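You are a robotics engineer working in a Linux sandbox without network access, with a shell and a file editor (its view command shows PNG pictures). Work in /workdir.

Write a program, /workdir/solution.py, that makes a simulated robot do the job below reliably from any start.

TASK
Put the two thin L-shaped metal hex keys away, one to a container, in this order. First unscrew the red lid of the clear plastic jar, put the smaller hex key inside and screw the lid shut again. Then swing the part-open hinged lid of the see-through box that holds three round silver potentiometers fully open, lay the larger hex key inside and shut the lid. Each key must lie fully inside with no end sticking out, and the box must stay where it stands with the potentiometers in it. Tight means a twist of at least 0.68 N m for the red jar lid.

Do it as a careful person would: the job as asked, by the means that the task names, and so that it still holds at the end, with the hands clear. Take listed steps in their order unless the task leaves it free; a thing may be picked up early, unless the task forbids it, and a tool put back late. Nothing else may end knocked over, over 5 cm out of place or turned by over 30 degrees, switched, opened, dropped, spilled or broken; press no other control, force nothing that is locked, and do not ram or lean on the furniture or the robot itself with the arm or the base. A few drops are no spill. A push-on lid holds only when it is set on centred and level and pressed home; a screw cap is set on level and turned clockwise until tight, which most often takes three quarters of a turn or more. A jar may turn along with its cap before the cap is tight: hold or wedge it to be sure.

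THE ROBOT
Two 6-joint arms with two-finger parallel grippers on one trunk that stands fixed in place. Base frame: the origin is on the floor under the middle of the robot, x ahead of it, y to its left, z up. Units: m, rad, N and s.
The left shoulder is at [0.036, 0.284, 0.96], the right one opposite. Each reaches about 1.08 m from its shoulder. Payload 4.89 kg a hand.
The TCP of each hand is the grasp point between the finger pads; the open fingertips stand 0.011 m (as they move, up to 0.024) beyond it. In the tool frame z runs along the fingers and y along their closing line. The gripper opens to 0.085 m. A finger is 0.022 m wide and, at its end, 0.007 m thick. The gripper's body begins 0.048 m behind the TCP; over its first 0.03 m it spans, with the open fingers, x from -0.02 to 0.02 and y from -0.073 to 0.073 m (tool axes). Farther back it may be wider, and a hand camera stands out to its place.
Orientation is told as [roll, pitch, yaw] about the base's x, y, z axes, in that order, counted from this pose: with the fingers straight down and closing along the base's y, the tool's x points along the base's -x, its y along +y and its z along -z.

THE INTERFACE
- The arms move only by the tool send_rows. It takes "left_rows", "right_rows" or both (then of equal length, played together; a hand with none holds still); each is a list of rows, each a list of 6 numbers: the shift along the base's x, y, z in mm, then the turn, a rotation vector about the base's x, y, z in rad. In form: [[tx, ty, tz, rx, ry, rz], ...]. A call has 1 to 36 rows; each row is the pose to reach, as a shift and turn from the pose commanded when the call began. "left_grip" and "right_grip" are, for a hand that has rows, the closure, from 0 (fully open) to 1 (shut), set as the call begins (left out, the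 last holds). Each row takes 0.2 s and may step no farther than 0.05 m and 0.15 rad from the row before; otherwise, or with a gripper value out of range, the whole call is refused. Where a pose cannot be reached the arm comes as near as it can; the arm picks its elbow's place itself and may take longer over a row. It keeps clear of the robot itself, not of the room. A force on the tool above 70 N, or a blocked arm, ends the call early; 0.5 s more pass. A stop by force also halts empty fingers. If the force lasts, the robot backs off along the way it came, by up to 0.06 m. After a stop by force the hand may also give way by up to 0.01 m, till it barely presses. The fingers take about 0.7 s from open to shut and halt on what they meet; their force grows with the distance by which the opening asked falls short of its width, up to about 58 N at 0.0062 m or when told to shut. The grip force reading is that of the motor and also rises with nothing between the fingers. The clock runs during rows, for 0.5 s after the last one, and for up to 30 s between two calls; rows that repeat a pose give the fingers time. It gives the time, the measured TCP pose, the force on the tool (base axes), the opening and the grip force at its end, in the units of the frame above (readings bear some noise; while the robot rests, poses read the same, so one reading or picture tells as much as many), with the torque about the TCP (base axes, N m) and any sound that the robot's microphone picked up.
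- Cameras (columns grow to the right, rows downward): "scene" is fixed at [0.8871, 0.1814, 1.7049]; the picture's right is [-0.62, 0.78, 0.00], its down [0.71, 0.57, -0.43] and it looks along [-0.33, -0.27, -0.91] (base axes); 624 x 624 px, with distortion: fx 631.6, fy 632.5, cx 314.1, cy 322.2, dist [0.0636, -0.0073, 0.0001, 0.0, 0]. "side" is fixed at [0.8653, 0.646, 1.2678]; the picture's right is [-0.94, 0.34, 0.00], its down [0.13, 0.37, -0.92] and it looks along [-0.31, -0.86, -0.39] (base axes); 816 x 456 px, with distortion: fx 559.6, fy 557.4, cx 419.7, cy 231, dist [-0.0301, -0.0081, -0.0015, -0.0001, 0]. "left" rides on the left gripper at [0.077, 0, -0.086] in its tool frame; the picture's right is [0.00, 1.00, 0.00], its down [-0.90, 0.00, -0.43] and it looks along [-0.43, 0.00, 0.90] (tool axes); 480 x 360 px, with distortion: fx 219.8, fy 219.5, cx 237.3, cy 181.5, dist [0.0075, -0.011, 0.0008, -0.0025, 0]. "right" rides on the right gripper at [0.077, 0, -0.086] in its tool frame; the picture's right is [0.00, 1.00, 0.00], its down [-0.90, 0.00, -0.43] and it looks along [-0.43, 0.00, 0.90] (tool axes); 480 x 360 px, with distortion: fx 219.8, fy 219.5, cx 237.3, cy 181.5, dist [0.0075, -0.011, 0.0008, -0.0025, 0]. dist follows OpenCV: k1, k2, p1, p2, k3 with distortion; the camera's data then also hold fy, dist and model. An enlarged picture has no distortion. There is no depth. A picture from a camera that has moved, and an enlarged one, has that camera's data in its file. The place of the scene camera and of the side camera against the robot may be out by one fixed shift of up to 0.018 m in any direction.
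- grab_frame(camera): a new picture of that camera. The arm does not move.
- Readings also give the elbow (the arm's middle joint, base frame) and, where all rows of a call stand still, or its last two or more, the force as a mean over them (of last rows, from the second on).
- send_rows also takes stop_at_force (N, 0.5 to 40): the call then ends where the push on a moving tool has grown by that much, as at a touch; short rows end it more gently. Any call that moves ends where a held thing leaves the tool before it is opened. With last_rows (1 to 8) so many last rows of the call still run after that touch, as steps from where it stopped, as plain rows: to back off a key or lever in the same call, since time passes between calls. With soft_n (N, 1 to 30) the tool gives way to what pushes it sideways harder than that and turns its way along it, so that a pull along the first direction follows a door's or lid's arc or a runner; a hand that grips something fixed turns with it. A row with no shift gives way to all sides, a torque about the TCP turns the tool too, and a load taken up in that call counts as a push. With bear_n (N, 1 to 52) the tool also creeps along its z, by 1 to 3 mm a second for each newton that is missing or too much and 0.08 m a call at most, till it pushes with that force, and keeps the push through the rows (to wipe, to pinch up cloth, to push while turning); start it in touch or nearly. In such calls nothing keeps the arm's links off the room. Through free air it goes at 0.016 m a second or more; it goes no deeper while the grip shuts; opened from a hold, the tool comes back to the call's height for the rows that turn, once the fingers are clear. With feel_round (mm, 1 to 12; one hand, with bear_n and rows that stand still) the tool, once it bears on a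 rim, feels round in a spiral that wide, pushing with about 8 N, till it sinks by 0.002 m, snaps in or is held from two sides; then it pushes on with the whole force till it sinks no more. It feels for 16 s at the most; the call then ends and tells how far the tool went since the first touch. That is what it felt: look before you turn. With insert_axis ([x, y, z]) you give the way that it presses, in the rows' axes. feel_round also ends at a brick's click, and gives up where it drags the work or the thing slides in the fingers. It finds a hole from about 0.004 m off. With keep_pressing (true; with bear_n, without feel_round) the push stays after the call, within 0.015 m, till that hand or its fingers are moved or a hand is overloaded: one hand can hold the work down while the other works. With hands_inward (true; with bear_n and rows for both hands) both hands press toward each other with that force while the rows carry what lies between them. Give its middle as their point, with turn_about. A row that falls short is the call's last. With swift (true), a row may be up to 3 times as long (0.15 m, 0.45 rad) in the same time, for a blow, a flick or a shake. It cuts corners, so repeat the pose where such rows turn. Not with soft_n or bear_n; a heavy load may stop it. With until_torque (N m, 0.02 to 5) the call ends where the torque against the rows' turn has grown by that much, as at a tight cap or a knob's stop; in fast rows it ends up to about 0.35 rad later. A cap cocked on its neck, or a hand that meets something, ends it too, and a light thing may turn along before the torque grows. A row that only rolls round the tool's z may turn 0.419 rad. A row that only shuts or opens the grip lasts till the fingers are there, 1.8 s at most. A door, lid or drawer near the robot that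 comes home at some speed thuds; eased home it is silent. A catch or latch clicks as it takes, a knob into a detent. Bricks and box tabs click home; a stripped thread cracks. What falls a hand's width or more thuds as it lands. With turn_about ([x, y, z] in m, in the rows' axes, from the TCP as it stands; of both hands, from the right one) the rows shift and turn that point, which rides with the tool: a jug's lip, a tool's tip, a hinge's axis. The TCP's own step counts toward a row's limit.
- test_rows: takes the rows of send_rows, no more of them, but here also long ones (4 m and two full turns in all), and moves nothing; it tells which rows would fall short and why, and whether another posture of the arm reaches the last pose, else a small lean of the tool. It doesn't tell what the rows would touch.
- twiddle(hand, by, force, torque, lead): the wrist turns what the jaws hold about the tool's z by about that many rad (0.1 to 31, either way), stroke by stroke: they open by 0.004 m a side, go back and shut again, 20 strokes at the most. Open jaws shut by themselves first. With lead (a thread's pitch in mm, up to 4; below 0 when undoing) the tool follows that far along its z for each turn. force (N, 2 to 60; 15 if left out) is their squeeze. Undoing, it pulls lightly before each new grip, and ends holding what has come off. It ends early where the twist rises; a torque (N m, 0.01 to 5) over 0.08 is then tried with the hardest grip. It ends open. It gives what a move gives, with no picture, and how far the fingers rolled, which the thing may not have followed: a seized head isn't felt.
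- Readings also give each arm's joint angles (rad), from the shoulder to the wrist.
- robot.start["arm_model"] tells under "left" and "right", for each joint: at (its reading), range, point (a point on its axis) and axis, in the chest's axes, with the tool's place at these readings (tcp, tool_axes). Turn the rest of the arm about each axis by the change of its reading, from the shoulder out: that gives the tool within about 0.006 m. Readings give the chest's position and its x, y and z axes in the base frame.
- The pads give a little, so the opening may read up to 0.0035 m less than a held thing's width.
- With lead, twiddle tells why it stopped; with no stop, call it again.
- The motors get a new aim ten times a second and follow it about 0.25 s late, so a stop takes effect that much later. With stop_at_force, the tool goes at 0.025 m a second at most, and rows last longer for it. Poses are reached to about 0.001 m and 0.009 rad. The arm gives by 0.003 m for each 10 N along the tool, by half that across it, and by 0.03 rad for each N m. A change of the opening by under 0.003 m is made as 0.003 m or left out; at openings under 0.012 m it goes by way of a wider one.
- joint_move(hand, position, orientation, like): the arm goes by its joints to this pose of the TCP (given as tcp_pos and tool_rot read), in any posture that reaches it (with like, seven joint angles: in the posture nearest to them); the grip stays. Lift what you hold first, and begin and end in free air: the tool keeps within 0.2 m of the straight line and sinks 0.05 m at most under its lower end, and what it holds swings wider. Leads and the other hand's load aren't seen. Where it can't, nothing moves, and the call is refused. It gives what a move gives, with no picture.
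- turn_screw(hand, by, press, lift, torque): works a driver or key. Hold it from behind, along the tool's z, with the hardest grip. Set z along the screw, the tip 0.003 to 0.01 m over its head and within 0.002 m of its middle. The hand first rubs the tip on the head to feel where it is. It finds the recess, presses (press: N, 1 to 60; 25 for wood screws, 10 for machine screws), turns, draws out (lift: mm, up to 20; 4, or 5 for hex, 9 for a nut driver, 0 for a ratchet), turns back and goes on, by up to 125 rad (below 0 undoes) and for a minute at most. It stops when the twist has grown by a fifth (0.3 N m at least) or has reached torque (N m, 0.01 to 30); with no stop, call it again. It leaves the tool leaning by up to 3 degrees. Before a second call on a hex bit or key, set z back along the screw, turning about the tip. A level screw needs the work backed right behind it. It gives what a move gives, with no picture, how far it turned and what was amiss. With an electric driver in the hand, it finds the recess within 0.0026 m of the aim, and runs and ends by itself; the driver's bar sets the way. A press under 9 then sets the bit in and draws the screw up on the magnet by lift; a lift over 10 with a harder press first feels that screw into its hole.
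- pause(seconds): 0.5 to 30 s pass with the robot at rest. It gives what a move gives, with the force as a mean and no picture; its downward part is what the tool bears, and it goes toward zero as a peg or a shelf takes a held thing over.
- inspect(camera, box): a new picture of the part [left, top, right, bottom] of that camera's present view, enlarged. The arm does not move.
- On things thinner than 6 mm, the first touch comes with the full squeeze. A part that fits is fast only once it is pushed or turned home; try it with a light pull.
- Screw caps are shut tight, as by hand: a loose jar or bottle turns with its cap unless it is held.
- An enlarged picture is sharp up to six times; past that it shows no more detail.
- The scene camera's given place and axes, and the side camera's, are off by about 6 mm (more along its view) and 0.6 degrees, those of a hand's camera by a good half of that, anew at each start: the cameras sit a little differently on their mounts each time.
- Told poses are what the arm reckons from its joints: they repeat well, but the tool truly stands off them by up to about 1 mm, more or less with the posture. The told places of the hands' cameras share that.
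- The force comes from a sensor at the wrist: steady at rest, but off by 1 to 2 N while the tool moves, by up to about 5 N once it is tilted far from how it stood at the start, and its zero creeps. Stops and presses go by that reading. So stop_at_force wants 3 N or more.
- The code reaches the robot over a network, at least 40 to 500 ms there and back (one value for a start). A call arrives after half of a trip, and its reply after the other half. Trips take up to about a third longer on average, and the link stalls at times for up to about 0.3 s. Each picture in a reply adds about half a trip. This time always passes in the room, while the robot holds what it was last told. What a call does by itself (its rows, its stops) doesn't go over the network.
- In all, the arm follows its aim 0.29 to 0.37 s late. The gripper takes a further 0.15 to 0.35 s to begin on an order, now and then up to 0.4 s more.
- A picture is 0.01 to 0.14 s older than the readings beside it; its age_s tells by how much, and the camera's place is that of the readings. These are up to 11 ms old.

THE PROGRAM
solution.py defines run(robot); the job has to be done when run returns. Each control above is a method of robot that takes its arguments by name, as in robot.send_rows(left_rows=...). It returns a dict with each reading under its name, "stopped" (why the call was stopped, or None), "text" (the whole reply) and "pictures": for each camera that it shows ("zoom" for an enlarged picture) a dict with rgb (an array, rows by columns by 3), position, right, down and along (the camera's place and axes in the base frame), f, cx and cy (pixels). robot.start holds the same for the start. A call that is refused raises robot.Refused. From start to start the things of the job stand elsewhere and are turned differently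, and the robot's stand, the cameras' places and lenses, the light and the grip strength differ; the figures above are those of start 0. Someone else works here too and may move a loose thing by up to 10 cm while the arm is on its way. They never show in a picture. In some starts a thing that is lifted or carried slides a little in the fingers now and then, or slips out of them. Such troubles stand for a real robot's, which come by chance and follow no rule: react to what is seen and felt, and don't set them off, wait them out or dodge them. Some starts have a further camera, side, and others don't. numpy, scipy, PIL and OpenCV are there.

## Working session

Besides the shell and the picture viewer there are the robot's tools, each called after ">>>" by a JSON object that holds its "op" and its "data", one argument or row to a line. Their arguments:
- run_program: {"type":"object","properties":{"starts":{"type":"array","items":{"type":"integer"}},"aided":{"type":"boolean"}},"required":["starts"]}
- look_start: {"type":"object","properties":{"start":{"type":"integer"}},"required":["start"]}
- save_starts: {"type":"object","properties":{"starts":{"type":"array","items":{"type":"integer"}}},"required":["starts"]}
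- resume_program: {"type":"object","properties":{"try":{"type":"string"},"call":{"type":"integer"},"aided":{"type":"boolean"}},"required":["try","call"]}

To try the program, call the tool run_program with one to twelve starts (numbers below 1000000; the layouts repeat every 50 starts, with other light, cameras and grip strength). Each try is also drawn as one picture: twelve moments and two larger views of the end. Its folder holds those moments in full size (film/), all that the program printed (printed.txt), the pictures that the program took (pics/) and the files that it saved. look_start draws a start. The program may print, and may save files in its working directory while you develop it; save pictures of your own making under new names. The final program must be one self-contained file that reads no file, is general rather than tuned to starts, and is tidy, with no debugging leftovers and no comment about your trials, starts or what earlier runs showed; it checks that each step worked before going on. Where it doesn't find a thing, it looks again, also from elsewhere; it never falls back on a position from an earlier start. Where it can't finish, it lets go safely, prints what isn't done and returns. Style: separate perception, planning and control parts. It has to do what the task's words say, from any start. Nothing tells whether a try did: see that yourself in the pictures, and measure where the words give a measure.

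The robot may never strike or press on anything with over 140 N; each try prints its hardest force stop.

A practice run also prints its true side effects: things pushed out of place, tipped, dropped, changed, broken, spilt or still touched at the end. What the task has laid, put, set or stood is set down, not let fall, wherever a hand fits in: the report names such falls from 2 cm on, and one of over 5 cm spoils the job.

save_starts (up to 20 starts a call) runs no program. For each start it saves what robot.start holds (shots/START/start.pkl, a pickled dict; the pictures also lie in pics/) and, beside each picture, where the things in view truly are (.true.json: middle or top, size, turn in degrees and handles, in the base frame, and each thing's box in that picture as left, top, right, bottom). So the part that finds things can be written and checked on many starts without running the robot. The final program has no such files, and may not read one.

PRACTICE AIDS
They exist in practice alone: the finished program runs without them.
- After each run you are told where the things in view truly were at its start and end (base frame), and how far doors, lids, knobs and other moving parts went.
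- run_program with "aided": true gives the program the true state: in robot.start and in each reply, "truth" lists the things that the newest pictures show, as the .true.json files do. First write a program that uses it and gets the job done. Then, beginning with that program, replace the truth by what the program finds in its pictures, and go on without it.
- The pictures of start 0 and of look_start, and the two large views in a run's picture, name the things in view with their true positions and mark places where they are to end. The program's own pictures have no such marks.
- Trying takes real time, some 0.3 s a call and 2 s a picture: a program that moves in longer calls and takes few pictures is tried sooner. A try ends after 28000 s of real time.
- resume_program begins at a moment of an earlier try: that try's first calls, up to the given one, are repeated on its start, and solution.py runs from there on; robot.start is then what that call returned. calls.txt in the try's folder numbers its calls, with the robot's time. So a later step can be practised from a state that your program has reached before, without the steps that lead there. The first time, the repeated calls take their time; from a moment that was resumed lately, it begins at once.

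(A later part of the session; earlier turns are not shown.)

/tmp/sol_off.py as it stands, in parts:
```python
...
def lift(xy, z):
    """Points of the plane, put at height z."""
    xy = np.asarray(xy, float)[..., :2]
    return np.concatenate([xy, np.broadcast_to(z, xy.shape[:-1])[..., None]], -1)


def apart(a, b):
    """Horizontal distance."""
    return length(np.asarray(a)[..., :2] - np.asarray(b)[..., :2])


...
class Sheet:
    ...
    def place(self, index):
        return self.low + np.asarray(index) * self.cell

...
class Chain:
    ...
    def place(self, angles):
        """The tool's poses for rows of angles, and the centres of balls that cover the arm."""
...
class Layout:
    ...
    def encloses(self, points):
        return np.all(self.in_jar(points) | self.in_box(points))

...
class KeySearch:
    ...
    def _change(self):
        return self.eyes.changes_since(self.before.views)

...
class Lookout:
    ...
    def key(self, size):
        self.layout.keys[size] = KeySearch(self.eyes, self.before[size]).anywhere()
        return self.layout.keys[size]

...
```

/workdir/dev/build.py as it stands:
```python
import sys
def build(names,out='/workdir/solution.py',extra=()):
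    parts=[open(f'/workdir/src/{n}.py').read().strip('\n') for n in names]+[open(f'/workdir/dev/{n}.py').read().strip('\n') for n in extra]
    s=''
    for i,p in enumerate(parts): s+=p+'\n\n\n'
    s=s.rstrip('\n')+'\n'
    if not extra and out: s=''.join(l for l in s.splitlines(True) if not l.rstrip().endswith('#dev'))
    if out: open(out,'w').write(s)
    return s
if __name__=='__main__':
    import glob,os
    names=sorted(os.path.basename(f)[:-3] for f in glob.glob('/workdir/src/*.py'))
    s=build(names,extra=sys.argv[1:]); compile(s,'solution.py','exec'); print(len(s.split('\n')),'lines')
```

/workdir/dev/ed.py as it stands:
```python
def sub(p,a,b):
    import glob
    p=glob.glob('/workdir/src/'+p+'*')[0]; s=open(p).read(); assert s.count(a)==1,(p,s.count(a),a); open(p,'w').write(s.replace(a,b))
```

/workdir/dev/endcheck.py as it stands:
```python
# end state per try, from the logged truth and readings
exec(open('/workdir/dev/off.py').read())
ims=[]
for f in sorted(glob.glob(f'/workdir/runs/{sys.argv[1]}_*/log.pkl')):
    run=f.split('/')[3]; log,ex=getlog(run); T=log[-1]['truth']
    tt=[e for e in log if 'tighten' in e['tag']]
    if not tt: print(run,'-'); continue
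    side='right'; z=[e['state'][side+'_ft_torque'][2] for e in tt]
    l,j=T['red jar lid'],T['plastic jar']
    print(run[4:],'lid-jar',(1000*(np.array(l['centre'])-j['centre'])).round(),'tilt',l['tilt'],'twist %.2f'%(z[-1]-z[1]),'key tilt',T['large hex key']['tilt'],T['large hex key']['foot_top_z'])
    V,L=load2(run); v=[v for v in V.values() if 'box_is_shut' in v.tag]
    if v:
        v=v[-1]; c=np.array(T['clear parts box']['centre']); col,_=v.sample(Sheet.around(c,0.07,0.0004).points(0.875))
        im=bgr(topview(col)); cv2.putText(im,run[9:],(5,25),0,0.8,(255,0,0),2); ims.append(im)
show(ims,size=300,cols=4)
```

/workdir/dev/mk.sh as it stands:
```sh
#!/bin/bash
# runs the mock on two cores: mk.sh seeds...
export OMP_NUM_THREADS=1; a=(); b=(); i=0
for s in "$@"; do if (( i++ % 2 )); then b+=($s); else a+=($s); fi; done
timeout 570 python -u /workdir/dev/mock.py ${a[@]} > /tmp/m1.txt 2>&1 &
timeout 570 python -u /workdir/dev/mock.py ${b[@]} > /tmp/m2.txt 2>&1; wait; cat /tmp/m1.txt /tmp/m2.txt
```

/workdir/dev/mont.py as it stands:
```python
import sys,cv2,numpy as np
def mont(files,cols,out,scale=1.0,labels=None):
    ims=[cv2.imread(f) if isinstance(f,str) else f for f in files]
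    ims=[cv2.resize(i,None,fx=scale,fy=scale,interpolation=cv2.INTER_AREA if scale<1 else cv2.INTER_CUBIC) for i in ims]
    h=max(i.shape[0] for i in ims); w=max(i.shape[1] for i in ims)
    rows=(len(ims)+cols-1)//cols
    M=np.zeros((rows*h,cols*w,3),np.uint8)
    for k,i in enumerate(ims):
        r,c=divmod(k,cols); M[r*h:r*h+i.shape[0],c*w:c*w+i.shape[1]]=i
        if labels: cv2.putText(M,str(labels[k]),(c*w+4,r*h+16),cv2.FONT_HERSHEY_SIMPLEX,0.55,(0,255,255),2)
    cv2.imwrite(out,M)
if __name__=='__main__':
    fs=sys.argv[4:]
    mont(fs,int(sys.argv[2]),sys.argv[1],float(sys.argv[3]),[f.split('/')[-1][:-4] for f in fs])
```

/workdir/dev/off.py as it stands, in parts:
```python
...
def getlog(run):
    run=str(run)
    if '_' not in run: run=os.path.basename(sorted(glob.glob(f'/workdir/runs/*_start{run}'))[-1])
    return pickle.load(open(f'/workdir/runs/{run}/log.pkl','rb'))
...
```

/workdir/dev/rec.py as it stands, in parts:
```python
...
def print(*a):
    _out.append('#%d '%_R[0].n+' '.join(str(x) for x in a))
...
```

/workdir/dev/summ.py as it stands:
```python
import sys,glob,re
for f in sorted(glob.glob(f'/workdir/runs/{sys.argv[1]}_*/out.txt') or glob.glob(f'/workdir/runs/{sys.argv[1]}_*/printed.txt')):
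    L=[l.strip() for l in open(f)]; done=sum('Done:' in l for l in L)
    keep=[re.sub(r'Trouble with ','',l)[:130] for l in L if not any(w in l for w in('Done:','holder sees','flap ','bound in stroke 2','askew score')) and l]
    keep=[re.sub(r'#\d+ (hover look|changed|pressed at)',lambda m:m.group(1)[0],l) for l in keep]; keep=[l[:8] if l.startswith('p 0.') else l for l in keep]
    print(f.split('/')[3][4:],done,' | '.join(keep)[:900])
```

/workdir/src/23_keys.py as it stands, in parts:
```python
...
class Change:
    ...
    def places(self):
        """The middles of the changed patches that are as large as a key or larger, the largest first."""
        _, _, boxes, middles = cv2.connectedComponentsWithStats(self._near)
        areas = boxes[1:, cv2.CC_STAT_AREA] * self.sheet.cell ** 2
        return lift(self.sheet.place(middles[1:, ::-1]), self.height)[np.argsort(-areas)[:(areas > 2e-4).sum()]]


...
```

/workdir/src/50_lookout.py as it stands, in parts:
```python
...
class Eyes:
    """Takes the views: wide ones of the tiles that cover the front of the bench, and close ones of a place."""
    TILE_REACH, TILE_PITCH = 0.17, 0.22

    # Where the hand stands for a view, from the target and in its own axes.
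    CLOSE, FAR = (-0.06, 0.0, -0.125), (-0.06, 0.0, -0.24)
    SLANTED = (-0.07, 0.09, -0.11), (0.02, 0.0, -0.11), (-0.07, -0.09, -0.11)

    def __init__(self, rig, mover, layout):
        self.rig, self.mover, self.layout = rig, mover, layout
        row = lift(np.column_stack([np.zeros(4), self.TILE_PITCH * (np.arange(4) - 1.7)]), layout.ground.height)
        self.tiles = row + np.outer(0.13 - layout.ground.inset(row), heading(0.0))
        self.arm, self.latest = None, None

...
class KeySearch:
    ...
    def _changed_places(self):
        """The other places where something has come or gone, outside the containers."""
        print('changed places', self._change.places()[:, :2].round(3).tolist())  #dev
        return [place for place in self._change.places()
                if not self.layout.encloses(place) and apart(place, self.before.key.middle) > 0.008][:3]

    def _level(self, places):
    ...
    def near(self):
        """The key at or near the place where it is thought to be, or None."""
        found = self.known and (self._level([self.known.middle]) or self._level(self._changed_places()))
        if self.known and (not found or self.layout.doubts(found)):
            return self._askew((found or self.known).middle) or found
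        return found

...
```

View /tmp/m.png

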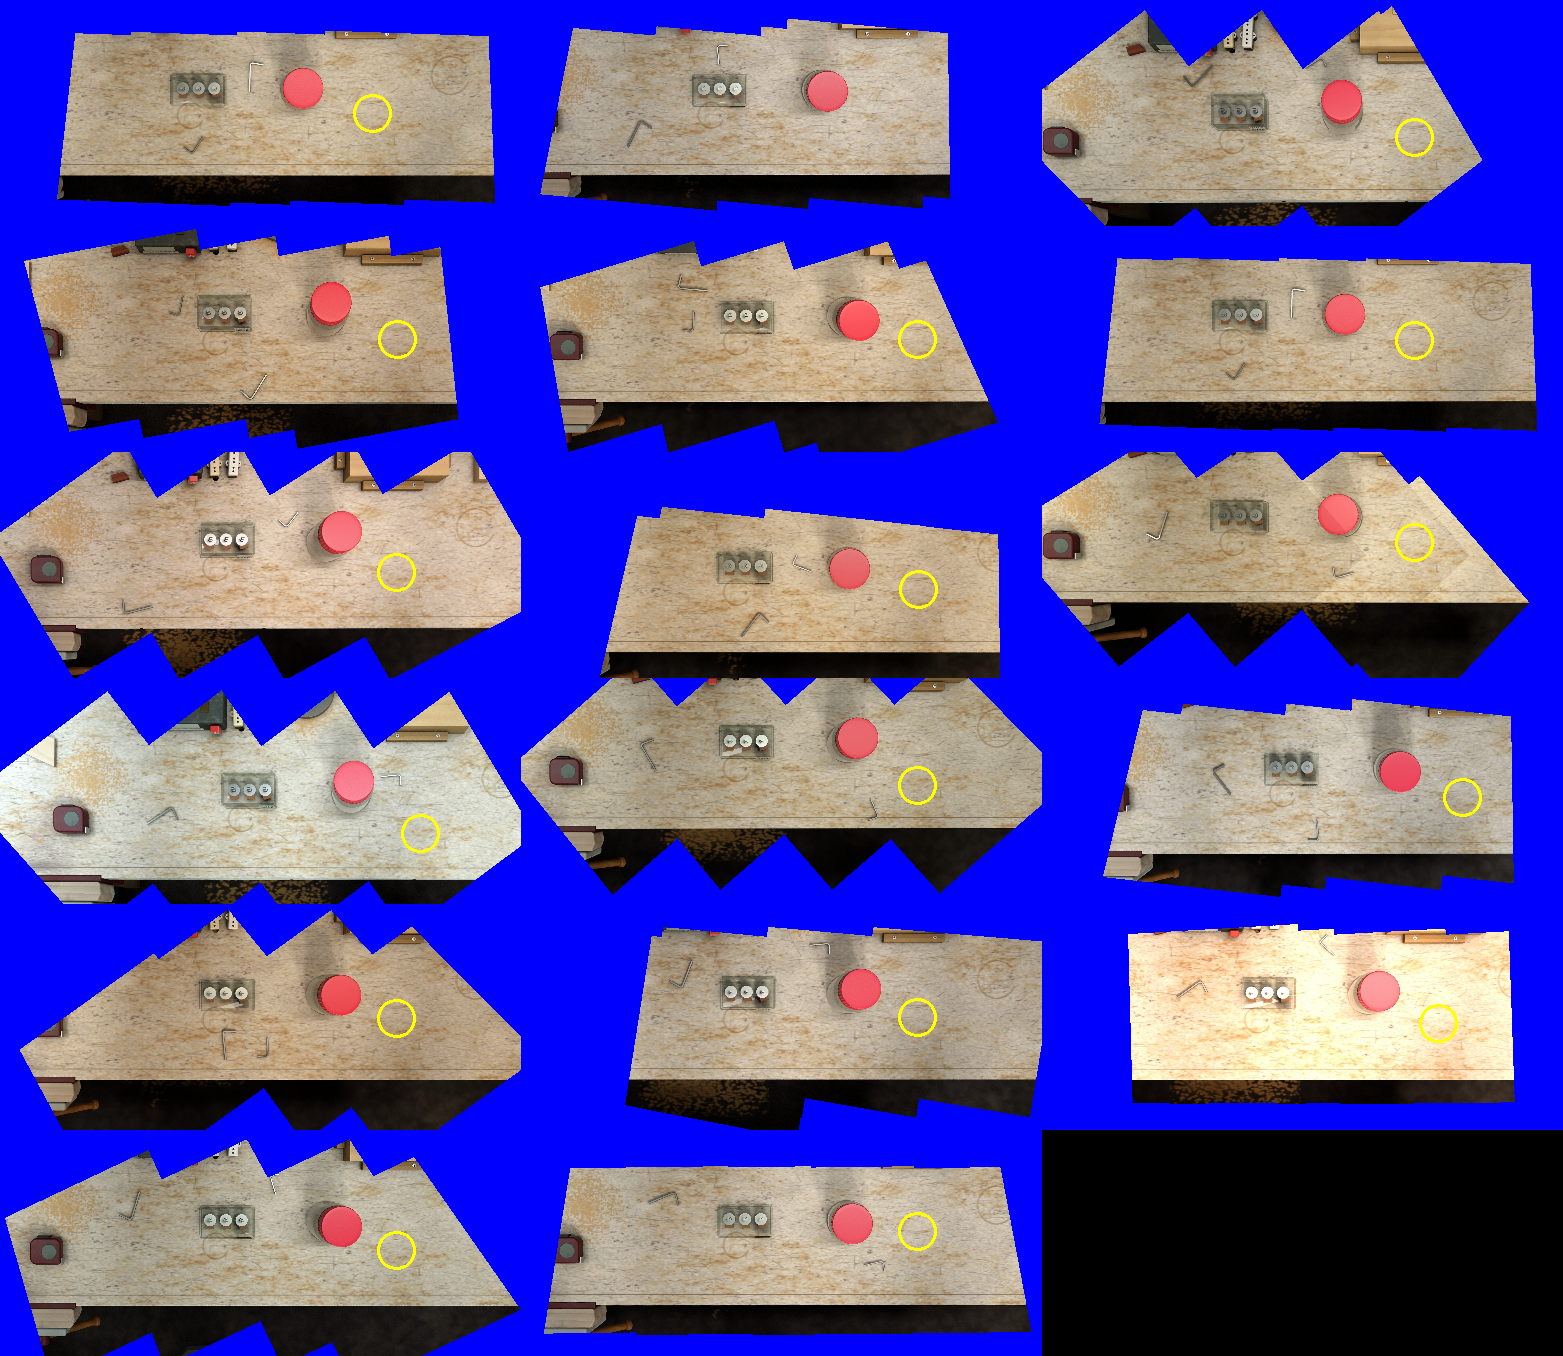

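```bash
cd /workdir && cat > /tmp/e3.py <<'E'
exec(open('/workdir/dev/ed.py').read())
sub('50','''    TILE_REACH, TILE_PITCH = 0.17, 0.22
''','''    TILE_REACH, TILE_PITCH = 0.18, 0.18
''')
sub('50','''np.column_stack([np.zeros(4), self.TILE_PITCH * (np.arange(4) - 1.7)])''','''np.column_stack([np.zeros(5), self.TILE_PITCH * (np.arange(5) - 2.3)])''')
sub('50','''np.outer(0.13 - layout''','''np.outer(0.15 - layout''')
sub('50','''        """The other places where something has come or gone, outside the containers."""
        print('changed places', self._change.places()[:, :2].round(3).tolist())  #dev
        return [place for place in self._change.places()
                if not self.layout.encloses(place) and apart(place, self.before.key.middle) > 0.008][:3]
''','''        """The other places where something has come or gone, outside the containers; the nearest come first."""
        places = [place for place in self._change.places()
                  if not self.layout.encloses(place) and apart(place, self.before.key.middle) > 0.008]
        print('changed places', np.round(places, 3)[..., :2].tolist())  #dev
        return sorted(places, key=lambda place: apart(place, (self.known or self.before.key).middle))[:3]
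''')
sub('50','''"""The key at or near the place where it is thought to be, or None."""''','''"""The key near the place where it is thought to be, or level where something has changed, or None."""''')
sub('23','''        """The middles of the changed patches that are as large as a key or larger, the largest first."""
        _, _, boxes, middles = cv2.connectedComponentsWithStats(self._near)
        areas = boxes[1:, cv2.CC_STAT_AREA] * self.sheet.cell ** 2
        return lift(self.sheet.place(middles[1:, ::-1]), self.height)[np.argsort(-areas)[:(areas > 2e-4).sum()]]
''','''        """The middles of the changed patches that are as large as a key or larger."""
        _, _, boxes, middles = cv2.connectedComponentsWithStats(self._near)
        areas = boxes[1:, cv2.CC_STAT_AREA] * self.sheet.cell ** 2
        return lift(self.sheet.place(middles[1:, ::-1]), self.height)[areas > 2e-4]
''')
E
python /tmp/e3.py; SLIP=0.4 dev/mk.sh 8 9 10 11 && python dev/build.py rec
```

```text
8 277 calls 110 pics 2635 rows 19s 2   
10 190 calls 60 pics 1756 rows 10s 2  ['UNREACH 106 [ 0.911 -0.246  0.942]', 'UNREACH 106 [ 0.911 -0.241  0.953]', 'UNREACH 106 [ 0.911 -0.236  0.964]', 'UNREACH 106 [ 0.911 -0.23   0.975]', 'UNREACH 106 [ 0.909 -0.225  0.984]'] 
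9 169 calls 49 pics 1579 rows 9s 2   
11 191 calls 60 pics 1713 rows 10s 2   
2571 lines
```

>>> {"op": "run_program", "data": {
  "starts": [82,88,92,93,94,95,99,87],
  "aided": true
}}

```text
start 82: the program ran to its end; ended at 568 s after 236 calls; force stops 0; side effects: none; picture: runs/029_start82/film.png
truly, at the start (base frame, m): plastic jar middle [0.77, -0.17, 0.903], turned -90.0 degrees; small hex key middle [0.761, -0.07, 0.862], turned 111.0 degrees; clear box lid middle [0.781, 0.03, 0.922], turned to 49.7 degrees (shut 0.0, open 120.0); large hex key middle [0.628, 0.191, 0.862], turned -95.0 degrees; clear parts box middle [0.77, 0.03, 0.878], turned -90.0 degrees; red jar lid middle [0.77, -0.17, 0.94], turned -90.0 degrees; tape hook middle [0.693, 0.352, 0.872], slid to -0.0 (shut 0.0, open 0.045); small tape measure middle [0.715, 0.384, 0.873], turned -90.0 degrees; potentiometer shaft middle [0.773, 0.0, 0.887], turned to -0.0 degrees (shut 0.0, open 300.0); long clamp handle middle [0.553, 0.627, 1.015], turned to -100.0 degrees (shut -540.0, open 1440.0); vice jaw middle [0.571, 0.42, 0.812], slid to -0.0 (shut 0.0, open 0.1); volume potentiometer middle [0.77, -0.001, 0.873], turned -74.0 degrees; potentiometer shaft middle [0.773, 0.031, 0.887], turned to 0.0 degrees (shut 0.0, open 300.0)
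truly, at the end (base frame, m): plastic jar middle [0.771, -0.169, 0.903], turned -91.0 degrees; small hex key middle [0.772, -0.181, 0.866], turned 59.0 degrees; clear box lid middle [0.769, 0.03, 0.898], turned to -0.0 degrees (shut 0.0, open 120.0); large hex key middle [0.768, 0.031, 0.877], turned 121.0 degrees; clear parts box middle [0.77, 0.03, 0.878], turned -90.0 degrees; vice jaw middle [0.571, 0.42, 0.812], slid to -0.0 (shut 0.0, open 0.1); tape hook middle [0.693, 0.352, 0.872], slid to -0.0 (shut 0.0, open 0.045); small tape measure middle [0.715, 0.384, 0.873], turned -90.0 degrees; long bar clamp middle [0.536, 0.644, 0.8], turned -90.0 degrees; vice handle middle [0.57, 0.412, 0.767], turned to -0.0 degrees (shut 0.0, open 4500.0)
truly, parts that move: clear box lid turns from 0 (shut) to 120 (open) degrees: 49.7 at the start, -0 to 120 on the way, -0 at the end; tape hook slides from 0 (shut) to 45 (open) mm: -0 at the start, -0 to -0 on the way, -0 at the end; potentiometer shaft turns from 0 (shut) to 300 (open) degrees: -0 at the start, -0 to -0 on the way, 0 at the end; long clamp handle turns from -540 (shut) to 1440 (open) degrees: -100 at the start, -100 to -100 on the way, -100 at the end; vice jaw slides from 0 (shut) to 100 (open) mm: -0 at the start, -0 to -0 on the way, -0 at the end; potentiometer shaft turns from 0 (shut) to 300 (open) degrees: 0 at the start, 0 to 0 on the way, 0 at the end; long clamp head slides from -40 (shut) to 39 (open) mm: 0 at the start, 0 to 0 on the way, 0 at the end; long clamp jaw slides from -3 (shut) to 8 (open) mm: -0.5 at the start, -0.5 to -0.5 on the way, -0.5 at the end

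start 88: the program ran to its end; ended at 601 s after 261 calls; force stops 0; side effects: none; picture: runs/029_start88/film.png
truly, at the start (base frame, m): plastic jar middle [0.82, -0.22, 0.903], turned -90.0 degrees; small hex key middle [0.683, 0.005, 0.862], turned -24.0 degrees; clear box lid middle [0.831, -0.02, 0.922], turned to 49.7 degrees (shut 0.0, open 120.0); large hex key middle [0.688, -0.072, 0.862], turned 95.0 degrees; clear parts box middle [0.82, -0.02, 0.878], turned -90.0 degrees; red jar lid middle [0.82, -0.22, 0.94], turned -90.0 degrees
truly, at the end (base frame, m): plastic jar middle [0.821, -0.221, 0.903], turned -91.0 degrees; small hex key middle [0.836, -0.221, 0.866], turned 122.0 degrees; clear box lid middle [0.819, -0.02, 0.898], turned to -0.0 degrees (shut 0.0, open 120.0); large hex key middle [0.808, -0.025, 0.866], turned 122.0 degrees; clear parts box middle [0.82, -0.02, 0.878], turned -90.0 degrees; long clamp handle middle [0.603, 0.577, 1.015], turned to -100.0 degrees (shut -540.0, open 1440.0); long clamp head middle [0.611, 0.57, 0.947], slid to 0.0 (shut -0.04, open 0.039); long clamp jaw middle [0.596, 0.58, 0.911], slid to -0.0005 (shut -0.003, open 0.008); long bass pickup middle [0.448, 0.766, 0.929], turned -90.0 degrees; black bass bridge middle [0.396, 0.728, 0.915], turned -87.0 degrees; vice jaw middle [0.621, 0.37, 0.812], slid to -0.0 (shut 0.0, open 0.1); long bar clamp middle [0.586, 0.594, 0.8], turned -90.0 degrees; oak routing template middle [0.547, 0.768, 0.912], turned -90.0 degrees; bass guitar body middle [0.555, 0.729, 0.893], turned -90.0 degrees
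truly, parts that move: clear box lid turns from 0 (shut) to 120 (open) degrees: 49.7 at the start, -0 to 120 on the way, -0 at the end; long clamp handle turns from -540 (shut) to 1440 (open) degrees: -100 at the start, -100 to -100 on the way, -100 at the end; long clamp head slides from -40 (shut) to 39 (open) mm: 0 at the start, 0 to 0 on the way, 0 at the end; long clamp jaw slides from -3 (shut) to 8 (open) mm: -0.5 at the start, -0.5 to -0.5 on the way, -0.5 at the end; vice jaw slides from 0 (shut) to 100 (open) mm: -0 at the start, -0 to -0 on the way, -0 at the end; potentiometer shaft turns from 0 (shut) to 300 (open) degrees: -0 at the start, -0 to -0 on the way, 0 at the end; tape hook slides from 0 (shut) to 45 (open) mm: -0 at the start, -0 to -0 on the way, -0 at the end; potentiometer shaft turns from 0 (shut) to 300 (open) degrees: 0 at the start, 0 to 0 on the way, 0 at the end

start 92: the program ran to its end; ended at 552 s after 238 calls; force stops 0; side effects: none; picture: runs/029_start92/film.png
truly, at the start (base frame, m): plastic jar middle [0.87, -0.12, 0.903], turned -90.0 degrees; small hex key middle [0.795, 0.056, 0.862], turned -25.0 degrees; clear box lid middle [0.881, 0.08, 0.922], turned to 49.7 degrees (shut 0.0, open 120.0); large hex key middle [0.757, 0.237, 0.862], turned -144.0 degrees; clear parts box middle [0.87, 0.08, 0.878], turned -90.0 degrees
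truly, at the end (base frame, m): plastic jar middle [0.87, -0.12, 0.903], turned -91.0 degrees; small hex key middle [0.865, -0.111, 0.866], turned -95.0 degrees; clear box lid middle [0.869, 0.08, 0.898], turned to -0.0 degrees (shut 0.0, open 120.0); large hex key middle [0.867, 0.08, 0.877], turned 121.0 degrees; clear parts box middle [0.87, 0.08, 0.878], turned -90.0 degrees; vice jaw middle [0.671, 0.47, 0.812], slid to -0.0 (shut 0.0, open 0.1)
truly, parts that move: clear box lid turns from 0 (shut) to 120 (open) degrees: 49.7 at the start, -0 to 119.7 on the way, -0 at the end; long clamp handle turns from -540 (shut) to 1440 (open) degrees: -100 at the start, -100 to -100 on the way, -100 at the end; long clamp head slides from -40 (shut) to 39 (open) mm: 0 at the start, 0 to 0 on the way, 0 at the end; long clamp jaw slides from -3 (shut) to 8 (open) mm: -0.5 at the start, -0.5 to -0.5 on the way, -0.5 at the end; vice jaw slides from 0 (shut) to 100 (open) mm: -0 at the start, -0 to -0 on the way, -0 at the end; potentiometer shaft turns from 0 (shut) to 300 (open) degrees: -0 at the start, -0 to -0 on the way, 0 at the end; potentiometer shaft turns from 0 (shut) to 300 (open) degrees: 0 at the start, 0 to 0 on the way, 0 at the end; potentiometer shaft turns from 0 (shut) to 300 (open) degrees: -0 at the start, -0 to -0 on the way, 0 at the end

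start 93: the program ran to its end; ended at 726 s after 298 calls; force stops 0; side effects: none; picture: runs/029_start93/film.png
truly, at the start (base frame, m): plastic jar middle [0.77, -0.12, 0.903], turned -90.0 degrees; small hex key middle [0.634, 0.042, 0.862], turned -100.0 degrees; clear box lid middle [0.781, 0.08, 0.922], turned to 49.7 degrees (shut 0.0, open 120.0); large hex key middle [0.662, -0.011, 0.862], turned 87.0 degrees; clear parts box middle [0.77, 0.08, 0.878], turned -90.0 degrees; tape hook middle [0.693, 0.402, 0.872], slid to -0.0 (shut 0.0, open 0.045); small tape measure middle [0.715, 0.434, 0.873], turned -90.0 degrees; vice jaw middle [0.571, 0.47, 0.812], slid to -0.0 (shut 0.0, open 0.1); potentiometer shaft middle [0.773, 0.112, 0.887], turned to -0.0 degrees (shut 0.0, open 300.0); volume potentiometer middle [0.77, 0.112, 0.873], turned -90.0 degrees; potentiometer shaft middle [0.773, 0.081, 0.887], turned to 0.0 degrees (shut 0.0, open 300.0); volume potentiometer middle [0.77, 0.08, 0.873], turned -82.0 degrees; vice handle middle [0.57, 0.462, 0.767], turned to -0.0 degrees (shut 0.0, open 4500.0); long clamp head middle [0.561, 0.67, 0.947], slid to 0.0 (shut -0.04, open 0.039); potentiometer shaft middle [0.773, 0.05, 0.887], turned to -0.0 degrees (shut 0.0, open 300.0)
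truly, at the end (base frame, m): plastic jar middle [0.77, -0.121, 0.903], turned -93.0 degrees; small hex key middle [0.773, -0.111, 0.866], turned 148.0 degrees; clear box lid middle [0.773, 0.078, 0.898], turned to -0.0 degrees (shut 0.0, open 120.0); large hex key middle [0.767, 0.074, 0.874], turned 119.0 degrees; clear parts box middle [0.774, 0.078, 0.878], turned -87.0 degrees; vice jaw middle [0.571, 0.47, 0.812], slid to -0.0 (shut 0.0, open 0.1); tape hook middle [0.693, 0.402, 0.872], slid to -0.0 (shut 0.0, open 0.045); small tape measure middle [0.715, 0.434, 0.873], turned -90.0 degrees; vice handle middle [0.57, 0.462, 0.767], turned to -0.0 degrees (shut 0.0, open 4500.0)
truly, parts that move: clear box lid turns from 0 (shut) to 120 (open) degrees: 49.7 at the start, -0 to 120 on the way, -0 at the end; tape hook slides from 0 (shut) to 45 (open) mm: -0 at the start, -0 to -0 on the way, -0 at the end; vice jaw slides from 0 (shut) to 100 (open) mm: -0 at the start, -0 to -0 on the way, -0 at the end; potentiometer shaft turns from 0 (shut) to 300 (open) degrees: -0 at the start, -0 to -0 on the way, 0 at the end; potentiometer shaft turns from 0 (shut) to 300 (open) degrees: 0 at the start, 0 to 0 on the way, 0 at the end; vice handle turns from 0 (shut) to 4500 (open) degrees: -0 at the start, -0 to -0 on the way, -0 at the end; long clamp head slides from -40 (shut) to 39 (open) mm: 0 at the start, 0 to 0 on the way, 0 at the end; potentiometer shaft turns from 0 (shut) to 300 (open) degrees: -0 at the start, -0 to -0 on the way, -0 at the end

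start 94: the program ran to its end; ended at 623 s after 266 calls; force stops 0; side effects: none; picture: runs/029_start94/film.png
truly, at the start (base frame, m): plastic jar middle [0.77, -0.22, 0.903], turned -90.0 degrees; small hex key middle [0.635, -0.012, 0.862], turned -168.0 degrees; clear box lid middle [0.781, -0.02, 0.922], turned to 49.7 degrees (shut 0.0, open 120.0); large hex key middle [0.75, 0.124, 0.862], turned -52.0 degrees; clear parts box middle [0.77, -0.02, 0.878], turned -90.0 degrees; tape hook middle [0.693, 0.302, 0.872], slid to -0.0 (shut 0.0, open 0.045); potentiometer shaft middle [0.773, 0.012, 0.887], turned to -0.0 degrees (shut 0.0, open 300.0); potentiometer shaft middle [0.773, -0.019, 0.887], turned to 0.0 degrees (shut 0.0, open 300.0); volume potentiometer middle [0.77, 0.012, 0.873], turned -90.0 degrees; potentiometer shaft middle [0.773, -0.05, 0.887], turned to -0.0 degrees (shut 0.0, open 300.0); volume potentiometer middle [0.77, -0.02, 0.873], turned -82.0 degrees; small tape measure middle [0.715, 0.334, 0.873], turned -90.0 degrees
truly, at the end (base frame, m): plastic jar middle [0.771, -0.219, 0.903], turned -90.0 degrees; small hex key middle [0.774, -0.234, 0.866], turned 115.0 degrees; clear box lid middle [0.769, -0.02, 0.898], turned to -0.0 degrees (shut 0.0, open 120.0); large hex key middle [0.767, -0.024, 0.874], turned 118.0 degrees; clear parts box middle [0.77, -0.02, 0.878], turned -90.0 degrees; vice jaw middle [0.571, 0.37, 0.812], slid to -0.0 (shut 0.0, open 0.1); tape hook middle [0.693, 0.302, 0.872], slid to -0.0 (shut 0.0, open 0.045); small tape measure middle [0.715, 0.334, 0.873], turned -90.0 degrees
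truly, parts that move: clear box lid turns from 0 (shut) to 120 (open) degrees: 49.7 at the start, -0 to 118.9 on the way, -0 at the end; tape hook slides from 0 (shut) to 45 (open) mm: -0 at the start, -0 to -0 on the way, -0 at the end; potentiometer shaft turns from 0 (shut) to 300 (open) degrees: -0 at the start, -0 to -0 on the way, 0 at the end; potentiometer shaft turns from 0 (shut) to 300 (open) degrees: 0 at the start, 0 to 0 on the way, 0 at the end; potentiometer shaft turns from 0 (shut) to 300 (open) degrees: -0 at the start, -0 to -0 on the way, 0 at the end; long clamp jaw slides from -3 (shut) to 8 (open) mm: -0.5 at the start, -0.5 to -0.5 on the way, -0.5 at the end; vice jaw slides from 0 (shut) to 100 (open) mm: -0 at the start, -0 to -0 on the way, -0 at the end; tester switch turns from -12 (shut) to 12 (open) degrees: -12 at the start, -12 to -12 on the way, -12 at the end

start 95: the program ran to its end; ended at 583 s after 254 calls; force stops 0; side effects: none; picture: runs/029_start95/film.png
truly, at the start (base frame, m): plastic jar middle [0.77, -0.22, 0.903], turned -90.0 degrees; small hex key middle [0.849, -0.06, 0.862], turned 56.0 degrees; clear box lid middle [0.781, -0.02, 0.922], turned to 49.7 degrees (shut 0.0, open 120.0); large hex key middle [0.671, 0.15, 0.862], turned -145.0 degrees; clear parts box middle [0.77, -0.02, 0.878], turned -90.0 degrees; red jar lid middle [0.77, -0.22, 0.94], turned -90.0 degrees; tape hook middle [0.693, 0.302, 0.872], slid to -0.0 (shut 0.0, open 0.045); potentiometer shaft middle [0.773, 0.012, 0.887], turned to -0.0 degrees (shut 0.0, open 300.0); potentiometer shaft middle [0.773, -0.019, 0.887], turned to 0.0 degrees (shut 0.0, open 300.0); volume potentiometer middle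 [0.77, 0.012, 0.873], turned -90.0 degrees
truly, at the end (base frame, m): plastic jar middle [0.771, -0.218, 0.903], turned -91.0 degrees; small hex key middle [0.783, -0.236, 0.866], turned 87.0 degrees; clear box lid middle [0.769, -0.02, 0.898], turned to -0.0 degrees (shut 0.0, open 120.0); large hex key middle [0.764, -0.023, 0.874], turned 111.0 degrees; clear parts box middle [0.77, -0.02, 0.878], turned -90.0 degrees; vice jaw middle [0.571, 0.37, 0.812], slid to -0.0 (shut 0.0, open 0.1); tape hook middle [0.693, 0.302, 0.872], slid to -0.0 (shut 0.0, open 0.045); small tape measure middle [0.715, 0.334, 0.873], turned -90.0 degrees
truly, parts that move: clear box lid turns from 0 (shut) to 120 (open) degrees: 49.7 at the start, -0 to 118.5 on the way, -0 at the end; tape hook slides from 0 (shut) to 45 (open) mm: -0 at the start, -0 to -0 on the way, -0 at the end; potentiometer shaft turns from 0 (shut) to 300 (open) degrees: -0 at the start, -0 to -0 on the way, 0 at the end; potentiometer shaft turns from 0 (shut) to 300 (open) degrees: 0 at the start, 0 to 0 on the way, 0 at the end; long clamp jaw slides from -3 (shut) to 8 (open) mm: -0.5 at the start, -0.5 to -0.5 on the way, -0.5 at the end; vice jaw slides from 0 (shut) to 100 (open) mm: -0 at the start, -0 to -0 on the way, -0 at the end; potentiometer shaft turns from 0 (shut) to 300 (open) degrees: -0 at the start, -0 to -0 on the way, 0 at the end; tester switch turns from -12 (shut) to 12 (open) degrees: -12 at the start, -12 to -12 on the way, -12 at the end

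start 99: the program ran to its end; ended at 511 s after 236 calls; force stops 0; side effects: none; picture: runs/029_start99/film.png
truly, at the start (base frame, m): plastic jar middle [0.77, -0.17, 0.903], turned -90.0 degrees; small hex key middle [0.778, -0.276, 0.862], turned -84.0 degrees; clear box lid middle [0.781, 0.03, 0.922], turned to 49.7 degrees (shut 0.0, open 120.0); large hex key middle [0.645, 0.088, 0.862], turned -5.0 degrees; clear parts box middle [0.77, 0.03, 0.878], turned -90.0 degrees; tape hook middle [0.693, 0.352, 0.872], slid to -0.0 (shut 0.0, open 0.045); small tape measure middle [0.715, 0.384, 0.873], turned -90.0 degrees; potentiometer shaft middle [0.773, 0.062, 0.887], turned to -0.0 degrees (shut 0.0, open 300.0); red jar lid middle [0.77, -0.17, 0.94], turned -90.0 degrees; vice jaw middle [0.571, 0.42, 0.812], slid to -0.0 (shut 0.0, open 0.1); volume potentiometer middle [0.77, 0.062, 0.873], turned -90.0 degrees; potentiometer shaft middle [0.773, 0.031, 0.887], turned to 0.0 degrees (shut 0.0, open 300.0); volume potentiometer middle [0.77, 0.03, 0.873], turned -82.0 degrees; potentiometer shaft middle [0.773, 0.0, 0.887], turned to -0.0 degrees (shut 0.0, open 300.0); long clamp handle middle [0.553, 0.627, 1.015], turned to -100.0 degrees (shut -540.0, open 1440.0)
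truly, at the end (base frame, m): plastic jar middle [0.769, -0.17, 0.903], turned -92.0 degrees; small hex key middle [0.787, -0.163, 0.866], turned 158.0 degrees; clear box lid middle [0.769, 0.03, 0.898], turned to -0.0 degrees (shut 0.0, open 120.0); large hex key middle [0.767, 0.019, 0.877], turned 112.0 degrees; clear parts box middle [0.77, 0.03, 0.878], turned -90.0 degrees; long clamp handle middle [0.553, 0.627, 1.015], turned to -100.0 degrees (shut -540.0, open 1440.0); long clamp head middle [0.561, 0.62, 0.947], slid to 0.0 (shut -0.04, open 0.039); long clamp jaw middle [0.546, 0.63, 0.911], slid to -0.0005 (shut -0.003, open 0.008); vice jaw middle [0.571, 0.42, 0.812], slid to -0.0 (shut 0.0, open 0.1); tape hook middle [0.693, 0.352, 0.872], slid to -0.0 (shut 0.0, open 0.045); small tape measure middle [0.715, 0.384, 0.873], turned -90.0 degrees; long bar clamp middle [0.536, 0.644, 0.8], turned -90.0 degrees; long bass pickup middle [0.398, 0.816, 0.929], turned -90.0 degrees; black bass bridge middle [0.346, 0.778, 0.915], turned -87.0 degrees
truly, parts that move: clear box lid turns from 0 (shut) to 120 (open) degrees: 49.7 at the start, -0 to 119.5 on the way, -0 at the end; tape hook slides from 0 (shut) to 45 (open) mm: -0 at the start, -0 to -0 on the way, -0 at the end; potentiometer shaft turns from 0 (shut) to 300 (open) degrees: -0 at the start, -0 to -0 on the way, 0 at the end; vice jaw slides from 0 (shut) to 100 (open) mm: -0 at the start, -0 to -0 on the way, -0 at the end; potentiometer shaft turns from 0 (shut) to 300 (open) degrees: 0 at the start, 0 to 0 on the way, 0 at the end; potentiometer shaft turns from 0 (shut) to 300 (open) degrees: -0 at the start, -0 to -0 on the way, 0 at the end; long clamp handle turns from -540 (shut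) to 1440 (open) degrees: -100 at the start, -100 to -100 on the way, -100 at the end; long clamp head slides from -40 (shut) to 39 (open) mm: 0 at the start, 0 to 0 on the way, 0 at the end

start 87: the program ran to its end; ended at 584 s after 250 calls; force stops 0; side effects: none; picture: runs/029_start87/film.png
truly, at the start (base frame, m): plastic jar middle [0.82, -0.17, 0.903], turned -90.0 degrees; small hex key middle [0.898, -0.069, 0.862], turned 50.0 degrees; clear box lid middle [0.831, 0.03, 0.922], turned to 49.7 degrees (shut 0.0, open 120.0); large hex key middle [0.847, 0.22, 0.862], turned -165.0 degrees; clear parts box middle [0.82, 0.03, 0.878], turned -90.0 degrees; red jar lid middle [0.82, -0.17, 0.94], turned -90.0 degrees; tape hook middle [0.743, 0.353, 0.872], slid to -0.0 (shut 0.0, open 0.045); small tape measure middle [0.765, 0.384, 0.873], turned -90.0 degrees; vice jaw middle [0.621, 0.42, 0.812], slid to -0.0 (shut 0.0, open 0.1); potentiometer shaft middle [0.823, 0.0, 0.887], turned to -0.0 degrees (shut 0.0, open 300.0)
truly, at the end (base frame, m): plastic jar middle [0.821, -0.173, 0.903], turned -92.0 degrees; small hex key middle [0.837, -0.174, 0.866], turned 103.0 degrees; clear box lid middle [0.819, 0.03, 0.898], turned to -0.0 degrees (shut 0.0, open 120.0); large hex key middle [0.82, 0.024, 0.874], turned 102.0 degrees; clear parts box middle [0.82, 0.03, 0.878], turned -90.0 degrees; vice jaw middle [0.621, 0.42, 0.812], slid to -0.0 (shut 0.0, open 0.1)
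truly, parts that move: clear box lid turns from 0 (shut) to 120 (open) degrees: 49.7 at the start, -0 to 119.4 on the way, -0 at the end; tape hook slides from 0 (shut) to 45 (open) mm: -0 at the start, -0 to -0 on the way, -0 at the end; vice jaw slides from 0 (shut) to 100 (open) mm: -0 at the start, -0 to -0 on the way, -0 at the end; potentiometer shaft turns from 0 (shut) to 300 (open) degrees: -0 at the start, -0 to -0 on the way, -0 at the end; long clamp head slides from -40 (shut) to 39 (open) mm: 0 at the start, 0 to 0 on the way, 0 at the end; long clamp jaw slides from -3 (shut) to 8 (open) mm: -0.5 at the start, -0.5 to -0.5 on the way, -0.5 at the end; potentiometer shaft turns from 0 (shut) to 300 (open) degrees: -0 at the start, -0 to -0 on the way, 0 at the end; potentiometer shaft turns from 0 (shut) to 300 (open) degrees: 0 at the start, 0 to 0 on the way, 0 at the end
```

```bash
cd /workdir; python dev/summ.py 029; python dev/endcheck.py 029
```

```text
start82 8 h 2.8 2.14 | c 434 | h 2.8 1.75 | c 338 | p 0.0397
start87 8 h 6.2 3.12 | c 438 | h 2.4 2.13 | c 535 | p 0.0379
start88 8 h 3.9 2.11 | c 386 | h 1.9 1.94 | c 644 | p 0.0273 | p 0.0270 | p 0.0387
start92 8 h 1.5 3.2 | c 457 | h 1.6 1.95 | c 530 | p 0.0390
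start93 8 h 1.4 2.38 | #116 "put the small key into the jar": the right hand did not get to [ 0.756 -0.279  0.916]: stopped in row 5 (right hand): the he | c places [[0.85, -0.066]] | #129 find 0.52 [ 0.849 -0.066  0.86 ] True | h 0.9 3.23 | c 472 | h 1.7 1.97 | #255 "lay the large key into the box": the left hand did not get to [0.757 0.076 0.928]: stopped in row 17 (left hand): the held t | c places [[0.714, 0.048]] | #267 find 0.46 [0.715 0.048 0.861] True | h 2.4 4.5 | c 1078 | p 0.0403
start94 8 h 0.8 1.98 | c 348 | h 2.1 2.02 | #220 "lay the large key into the box": the left hand did not get to [ 0.759 -0.022  0.931]: stopped in row 10 (left hand): the hel | #230 find 0.74 [0.731 0.104 0.864] True | h 1.8 2.0 | c 587 | p 0.0377
start95 8 #45 first find 0.45 [ 0.852 -0.056  0.863] | h 9.0 2.63 | c 405 | h 1.6 1.85 | c 645 | p 0.0379
start99 8 h 4.3 2.06 | c 418 | h 2.6 1.85 | c 456 | p 0.0387
start82 lid-jar [ 0.  0. 38.] tilt 0 twist 1.05 key tilt 0 [0.875, 0.879]
start87 lid-jar [ 0.  0. 38.] tilt 0 twist 1.04 key tilt 27 [0.856, 0.893]
start88 lid-jar [ 0.  0. 38.] tilt 0 twist 1.08 key tilt 0 [0.864, 0.868]
start92 lid-jar [ 0.  0. 38.] tilt 0 twist 1.05 key tilt 0 [0.875, 0.879]
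start93 lid-jar [ 0.  0. 38.] tilt 0 twist 1.07 key tilt 25 [0.856, 0.892]
start94 lid-jar [ 0.  0. 38.] tilt 0 twist 1.02 key tilt 27 [0.855, 0.893]
start95 lid-jar [ 0.  0. 38.] tilt 0 twist 1.07 key tilt 25 [0.856, 0.892]
start99 lid-jar [ 0.  0. 38.] tilt 0 twist 1.08 key tilt 1 [0.874, 0.88]
```

```bash
cd /workdir && cat src/34_lidplans.py | sed -n 55,105p; cat runs/029_start88/out.txt | tail -16; python dev/tr.py 029_start88 232 261 | cut -c1-200
```

```text
    """The pose in which the hand lays the lid on a free spot near the jar."""
    for spot in free_spots(relief, foot - 0.05 * heading(0.0), 0.055)[:400]:
        if arm.chain.solve(Pose(spot + 0.16 * UP, hand_axes(0.0)))[0][2] > 0.6:
            cost, pose = plan_lid_grip(arm, relief, spot + LID_HEIGHT * UP, bearing(-arm.pose.R[:, 0]))
            if cost < 1.0:
                return pose
    raise Trouble('no free place for the jar lid')


def plan_jar_grip(arms, relief, foot, other_foot):
    """(arm, pose) of a grip from above on the jar's top, which the hand can keep as far as the other place."""
    skin, options = hand_points(FULL_OPENING), []
    for arm, yaw, lean in itertools.product(arms, np.radians(np.arange(-180, 180, 15)), np.radians(range(-36, 37, 12))):
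        poses = stack([Pose(place + (JAR_HEIGHT + rise) * UP, hand_axes(yaw, lean))
                       for place in (foot, other_foot) for rise in (0.0, 0.04)])
        options.append((margin_cost(margin_of(arm, relief, poses, skin).min()) + abs(lean), arm, poses.pick(0)))
    cost, arm, pose = min(options, key=lambda option: option[0])
    if np.isinf(cost) or relief.room(circle(other_foot, JAR_RADIUS), 0.0) < 0:
        raise Trouble('the jar cannot be put back')
    return arm, pose


def flap_push(arms, relief, box, leans, corner_side, corner_path):
    """(arm, poses) that lead a corner of the shut fingertips along a path in the box's frame; it depends on the lean."""
    corner, skin = np.array([corner_side * PAD_HALF_WIDTH, 0, fingertip(0)]), hand_points(0.0)
    for lean, arm in itertools.product(np.radians(leans), sorted(arms, key=lambda arm: apart(arm.chain.base, box.pose.p))):
        axes = box.pose.R @ hand_axes(0.0, lean)
        poses = [Pose(place - axes @ corner, axes) for place in box.pose.apply(corner_path(lean))]
        if margin_of(arm, relief, stack(poses), skin).all():
            return arm, poses
    raise Trouble('no hand reaches the lid of the box')


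def plan_flap_opening(arms, relief, box, beyond):
    """The fingertips come in under the flap, push it back to its stop (or that far beyond) and draw away."""
    first, last = max(box.angle - radians(15), radians(25)), FLAP_OPEN - radians(1.5) + beyond
    arc = [flap_point(angle, 0.052) for angle in np.linspace(first, last, 2 + math.ceil((last - first) / 0.1))]
    entry = np.linspace(arc[0] + (-0.04, 0, 0.013), arc[0], 5)
    exit_ = np.linspace(arc[-1], arc[-1] + (-0.035, 0, 0.03), 5)
    return flap_push(arms, relief, box, (50, 42, 34, 58), -1, lambda lean: np.vstack([entry, arc, exit_]))


def plan_flap_closing(arms, relief, box):
    """The fingertips come down behind the flap and draw it forward, without sliding on it, until it is nearly shut."""
    def corner_path(lean):
        reach, overlap, fingers = FLAP_LENGTH + FLAP_TAB, 0.012, hand_axes(0.0, lean)[:, 2]
        arc = [flap_point(angle, reach) + overlap * fingers if angle > math.pi / 2 - lean else
               flap_point(angle, reach - overlap) for angle in np.arange(box.angle + radians(10), radians(8), -0.09)]
        return np.vstack([np.linspace(arc[0] + 0.035 * UP, arc[0], 5), arc])

    return flap_push(arms, relief, box, (12, 18, 24, 30, 36, 42), 1, corner_path)
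#197 flap 94.9
#202 flap 82.7
#207 flap 120.0
#207 Done: open the box.
#222 hover look 1.9 1.94
#236 changed 644
#236 Done: lay the large key into the box.
#237 flap 83.0
#241 pressed at 0.02737355000560393
#244 flap 82.6
#248 pressed at 0.02704491123081121
#251 flap 120.0
#256 pressed at 0.03877813942618502
#259 flap 0.2
#259 Done: shut the box.
#261 Done: draw the hands back.
232 achieve/stow_large_key/let_in r3 [799.4,-23.1,939.5] y-90 w10.1
233 /key_is_in/change_in_container/change_since/go r24 [847.6,-4.4,1023.1] y23 w10.1
234 /key_is_in/change_in_container/change_since/go r3 [849.6,-4.4,1024.2] y28 w10.1
235 n/change_in_container/change_since/set_opening r1 [849.6,-4.4,1024.2] y28 w0.0
236 wed/key_is_in/change_in_container/change_since PIC right
237 chieve/box_is_shut/box/finds_near/finds/glance PIC right
238 achieve/shut_box/push_flap/set_opening r1 [849.6,-4.4,1024.1] y28 w0.0
239 achieve/shut_box/push_flap/go r10 [863.1,-20.6,1014.3] y-2 w0.0
240 achieve/shut_box/push_flap r22 [802.5,-19.1,933.1] y-2 w0.0
241 achieve/shut_box/touch_down r11 [802.4,-19.1,913.6] y-2 w0.0
242 achieve/shut_box r5 [801.9,-19.1,953.2] y-2 w0.0
243 ieve/box_is_shut/box/finds_near/finds/_face/go r10 [850.2,-4.2,1025.1] y28 w0.0
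244 chieve/box_is_shut/box/finds_near/finds/glance PIC right
245 achieve/shut_box/push_flap/set_opening r1 [850.2,-4.2,1025.3] y28 w0.0
246 achieve/shut_box/push_flap/go r10 [862.8,-20.8,1014.4] y-2 w0.0
247 achieve/shut_box/push_flap r22 [802.7,-19.9,933.1] y-2 w0.0
248 achieve/shut_box/touch_down r11 [802.8,-19.6,913.3] y-2 w0.0
249 achieve/shut_box r5 [802.5,-19.9,952.8] y-2 w0.0
250 ieve/box_is_shut/box/finds_near/finds/_face/go r10 [850.4,-3.8,1024.8] y28 w0.0
251 chieve/box_is_shut/box/finds_near/finds/glance PIC right
252 achieve/shut_box/push_flap/set_opening r1 [850.4,-3.8,1024.8] y28 w0.0
253 achieve/shut_box/push_flap/go r10 [902.4,-21.1,1000.0] y-1 w0.0
254 achieve/shut_box/push_flap r24 [807.2,-18.7,953.5] y-1 w0.0 F(30.8,)
255 achieve/shut_box/push_flap r5 [800.2,-18.9,935.0] y-1 w0.0 F(9.8,)
256 achieve/shut_box/touch_down r11 [799.4,-18.6,925.5] y-1 w0.0 F[1,1,2] STOP stopped in row 8 (right hand): the force [heard: thud] F(-0.0,)
257 achieve/shut_box r5 [799.7,-18.8,964.9] y-1 w0.0
258 ieve/box_is_shut/box/finds_near/finds/_face/go r10 [849.6,-3.8,1024.7] y28 w0.0
259 chieve/box_is_shut/box/finds_near/finds/glance PIC right
260 achieve/park r24 [450.2,-449.5,1200.5] y0 w0.0
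261 achieve/park r1 [450.3,-449.5,1200.5] y0 w0.0
```

```bash
cd /workdir && cat > /tmp/b8.py <<'E'
exec(open('/workdir/dev/off.py').read())
log,ex=getlog('029_start88'); last=None
for e in log:
    t=e['truth'].get('clear box lid'); 
    if e['call']>195 and t and t!=last: print(e['call'],e['tag'][-30:],{k:v for k,v in t.items() if k in('centre','at','value','state','joint')} ); last=t
print(t)
log,ex=getlog('029_start93'); last=None
for e in log:
    t=e['truth'].get('clear parts box')
    if t:
        c=(np.round(t['centre'],3).tolist(),t['yaw'])
        if c!=last: print(e['call'],e['tag'][-50:],c); last=c
E
python /tmp/b8.py
```

```text
196 /finds/_face/go/_travel/follow {'centre': [0.867, -0.02, 0.925]}
200 ieve/open_box/push_flap/follow {'centre': [0.868, -0.02, 0.925]}
254 ieve/shut_box/push_flap/follow {'centre': [0.824, -0.02, 0.914]}
255 ieve/shut_box/push_flap/follow {'centre': [0.82, -0.02, 0.904]}
256 ieve/shut_box/touch_down/nudge {'centre': [0.819, -0.02, 0.898]}
{'name': 'clear box lid', 'centre': [0.819, -0.02, 0.898], 'handles': [[0.784, -0.02, 0.898]], 'moves': 'turns', 'axis': [0.0, 1.0, 0.0], 'pivot': [0.851, -0.02, 0.897], 'now': -0.0, 'shut_open': [0.0, 120.0]}
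0  ([0.77, 0.08, 0.878], -90.0)
280 e_key/fetch_key/pick_up/pinch/grip_key/set_opening ([0.774, 0.079, 0.878], -87.0)
284 achieve/stow_large_key/let_in/set_opening ([0.774, 0.078, 0.878], -87.0)
```

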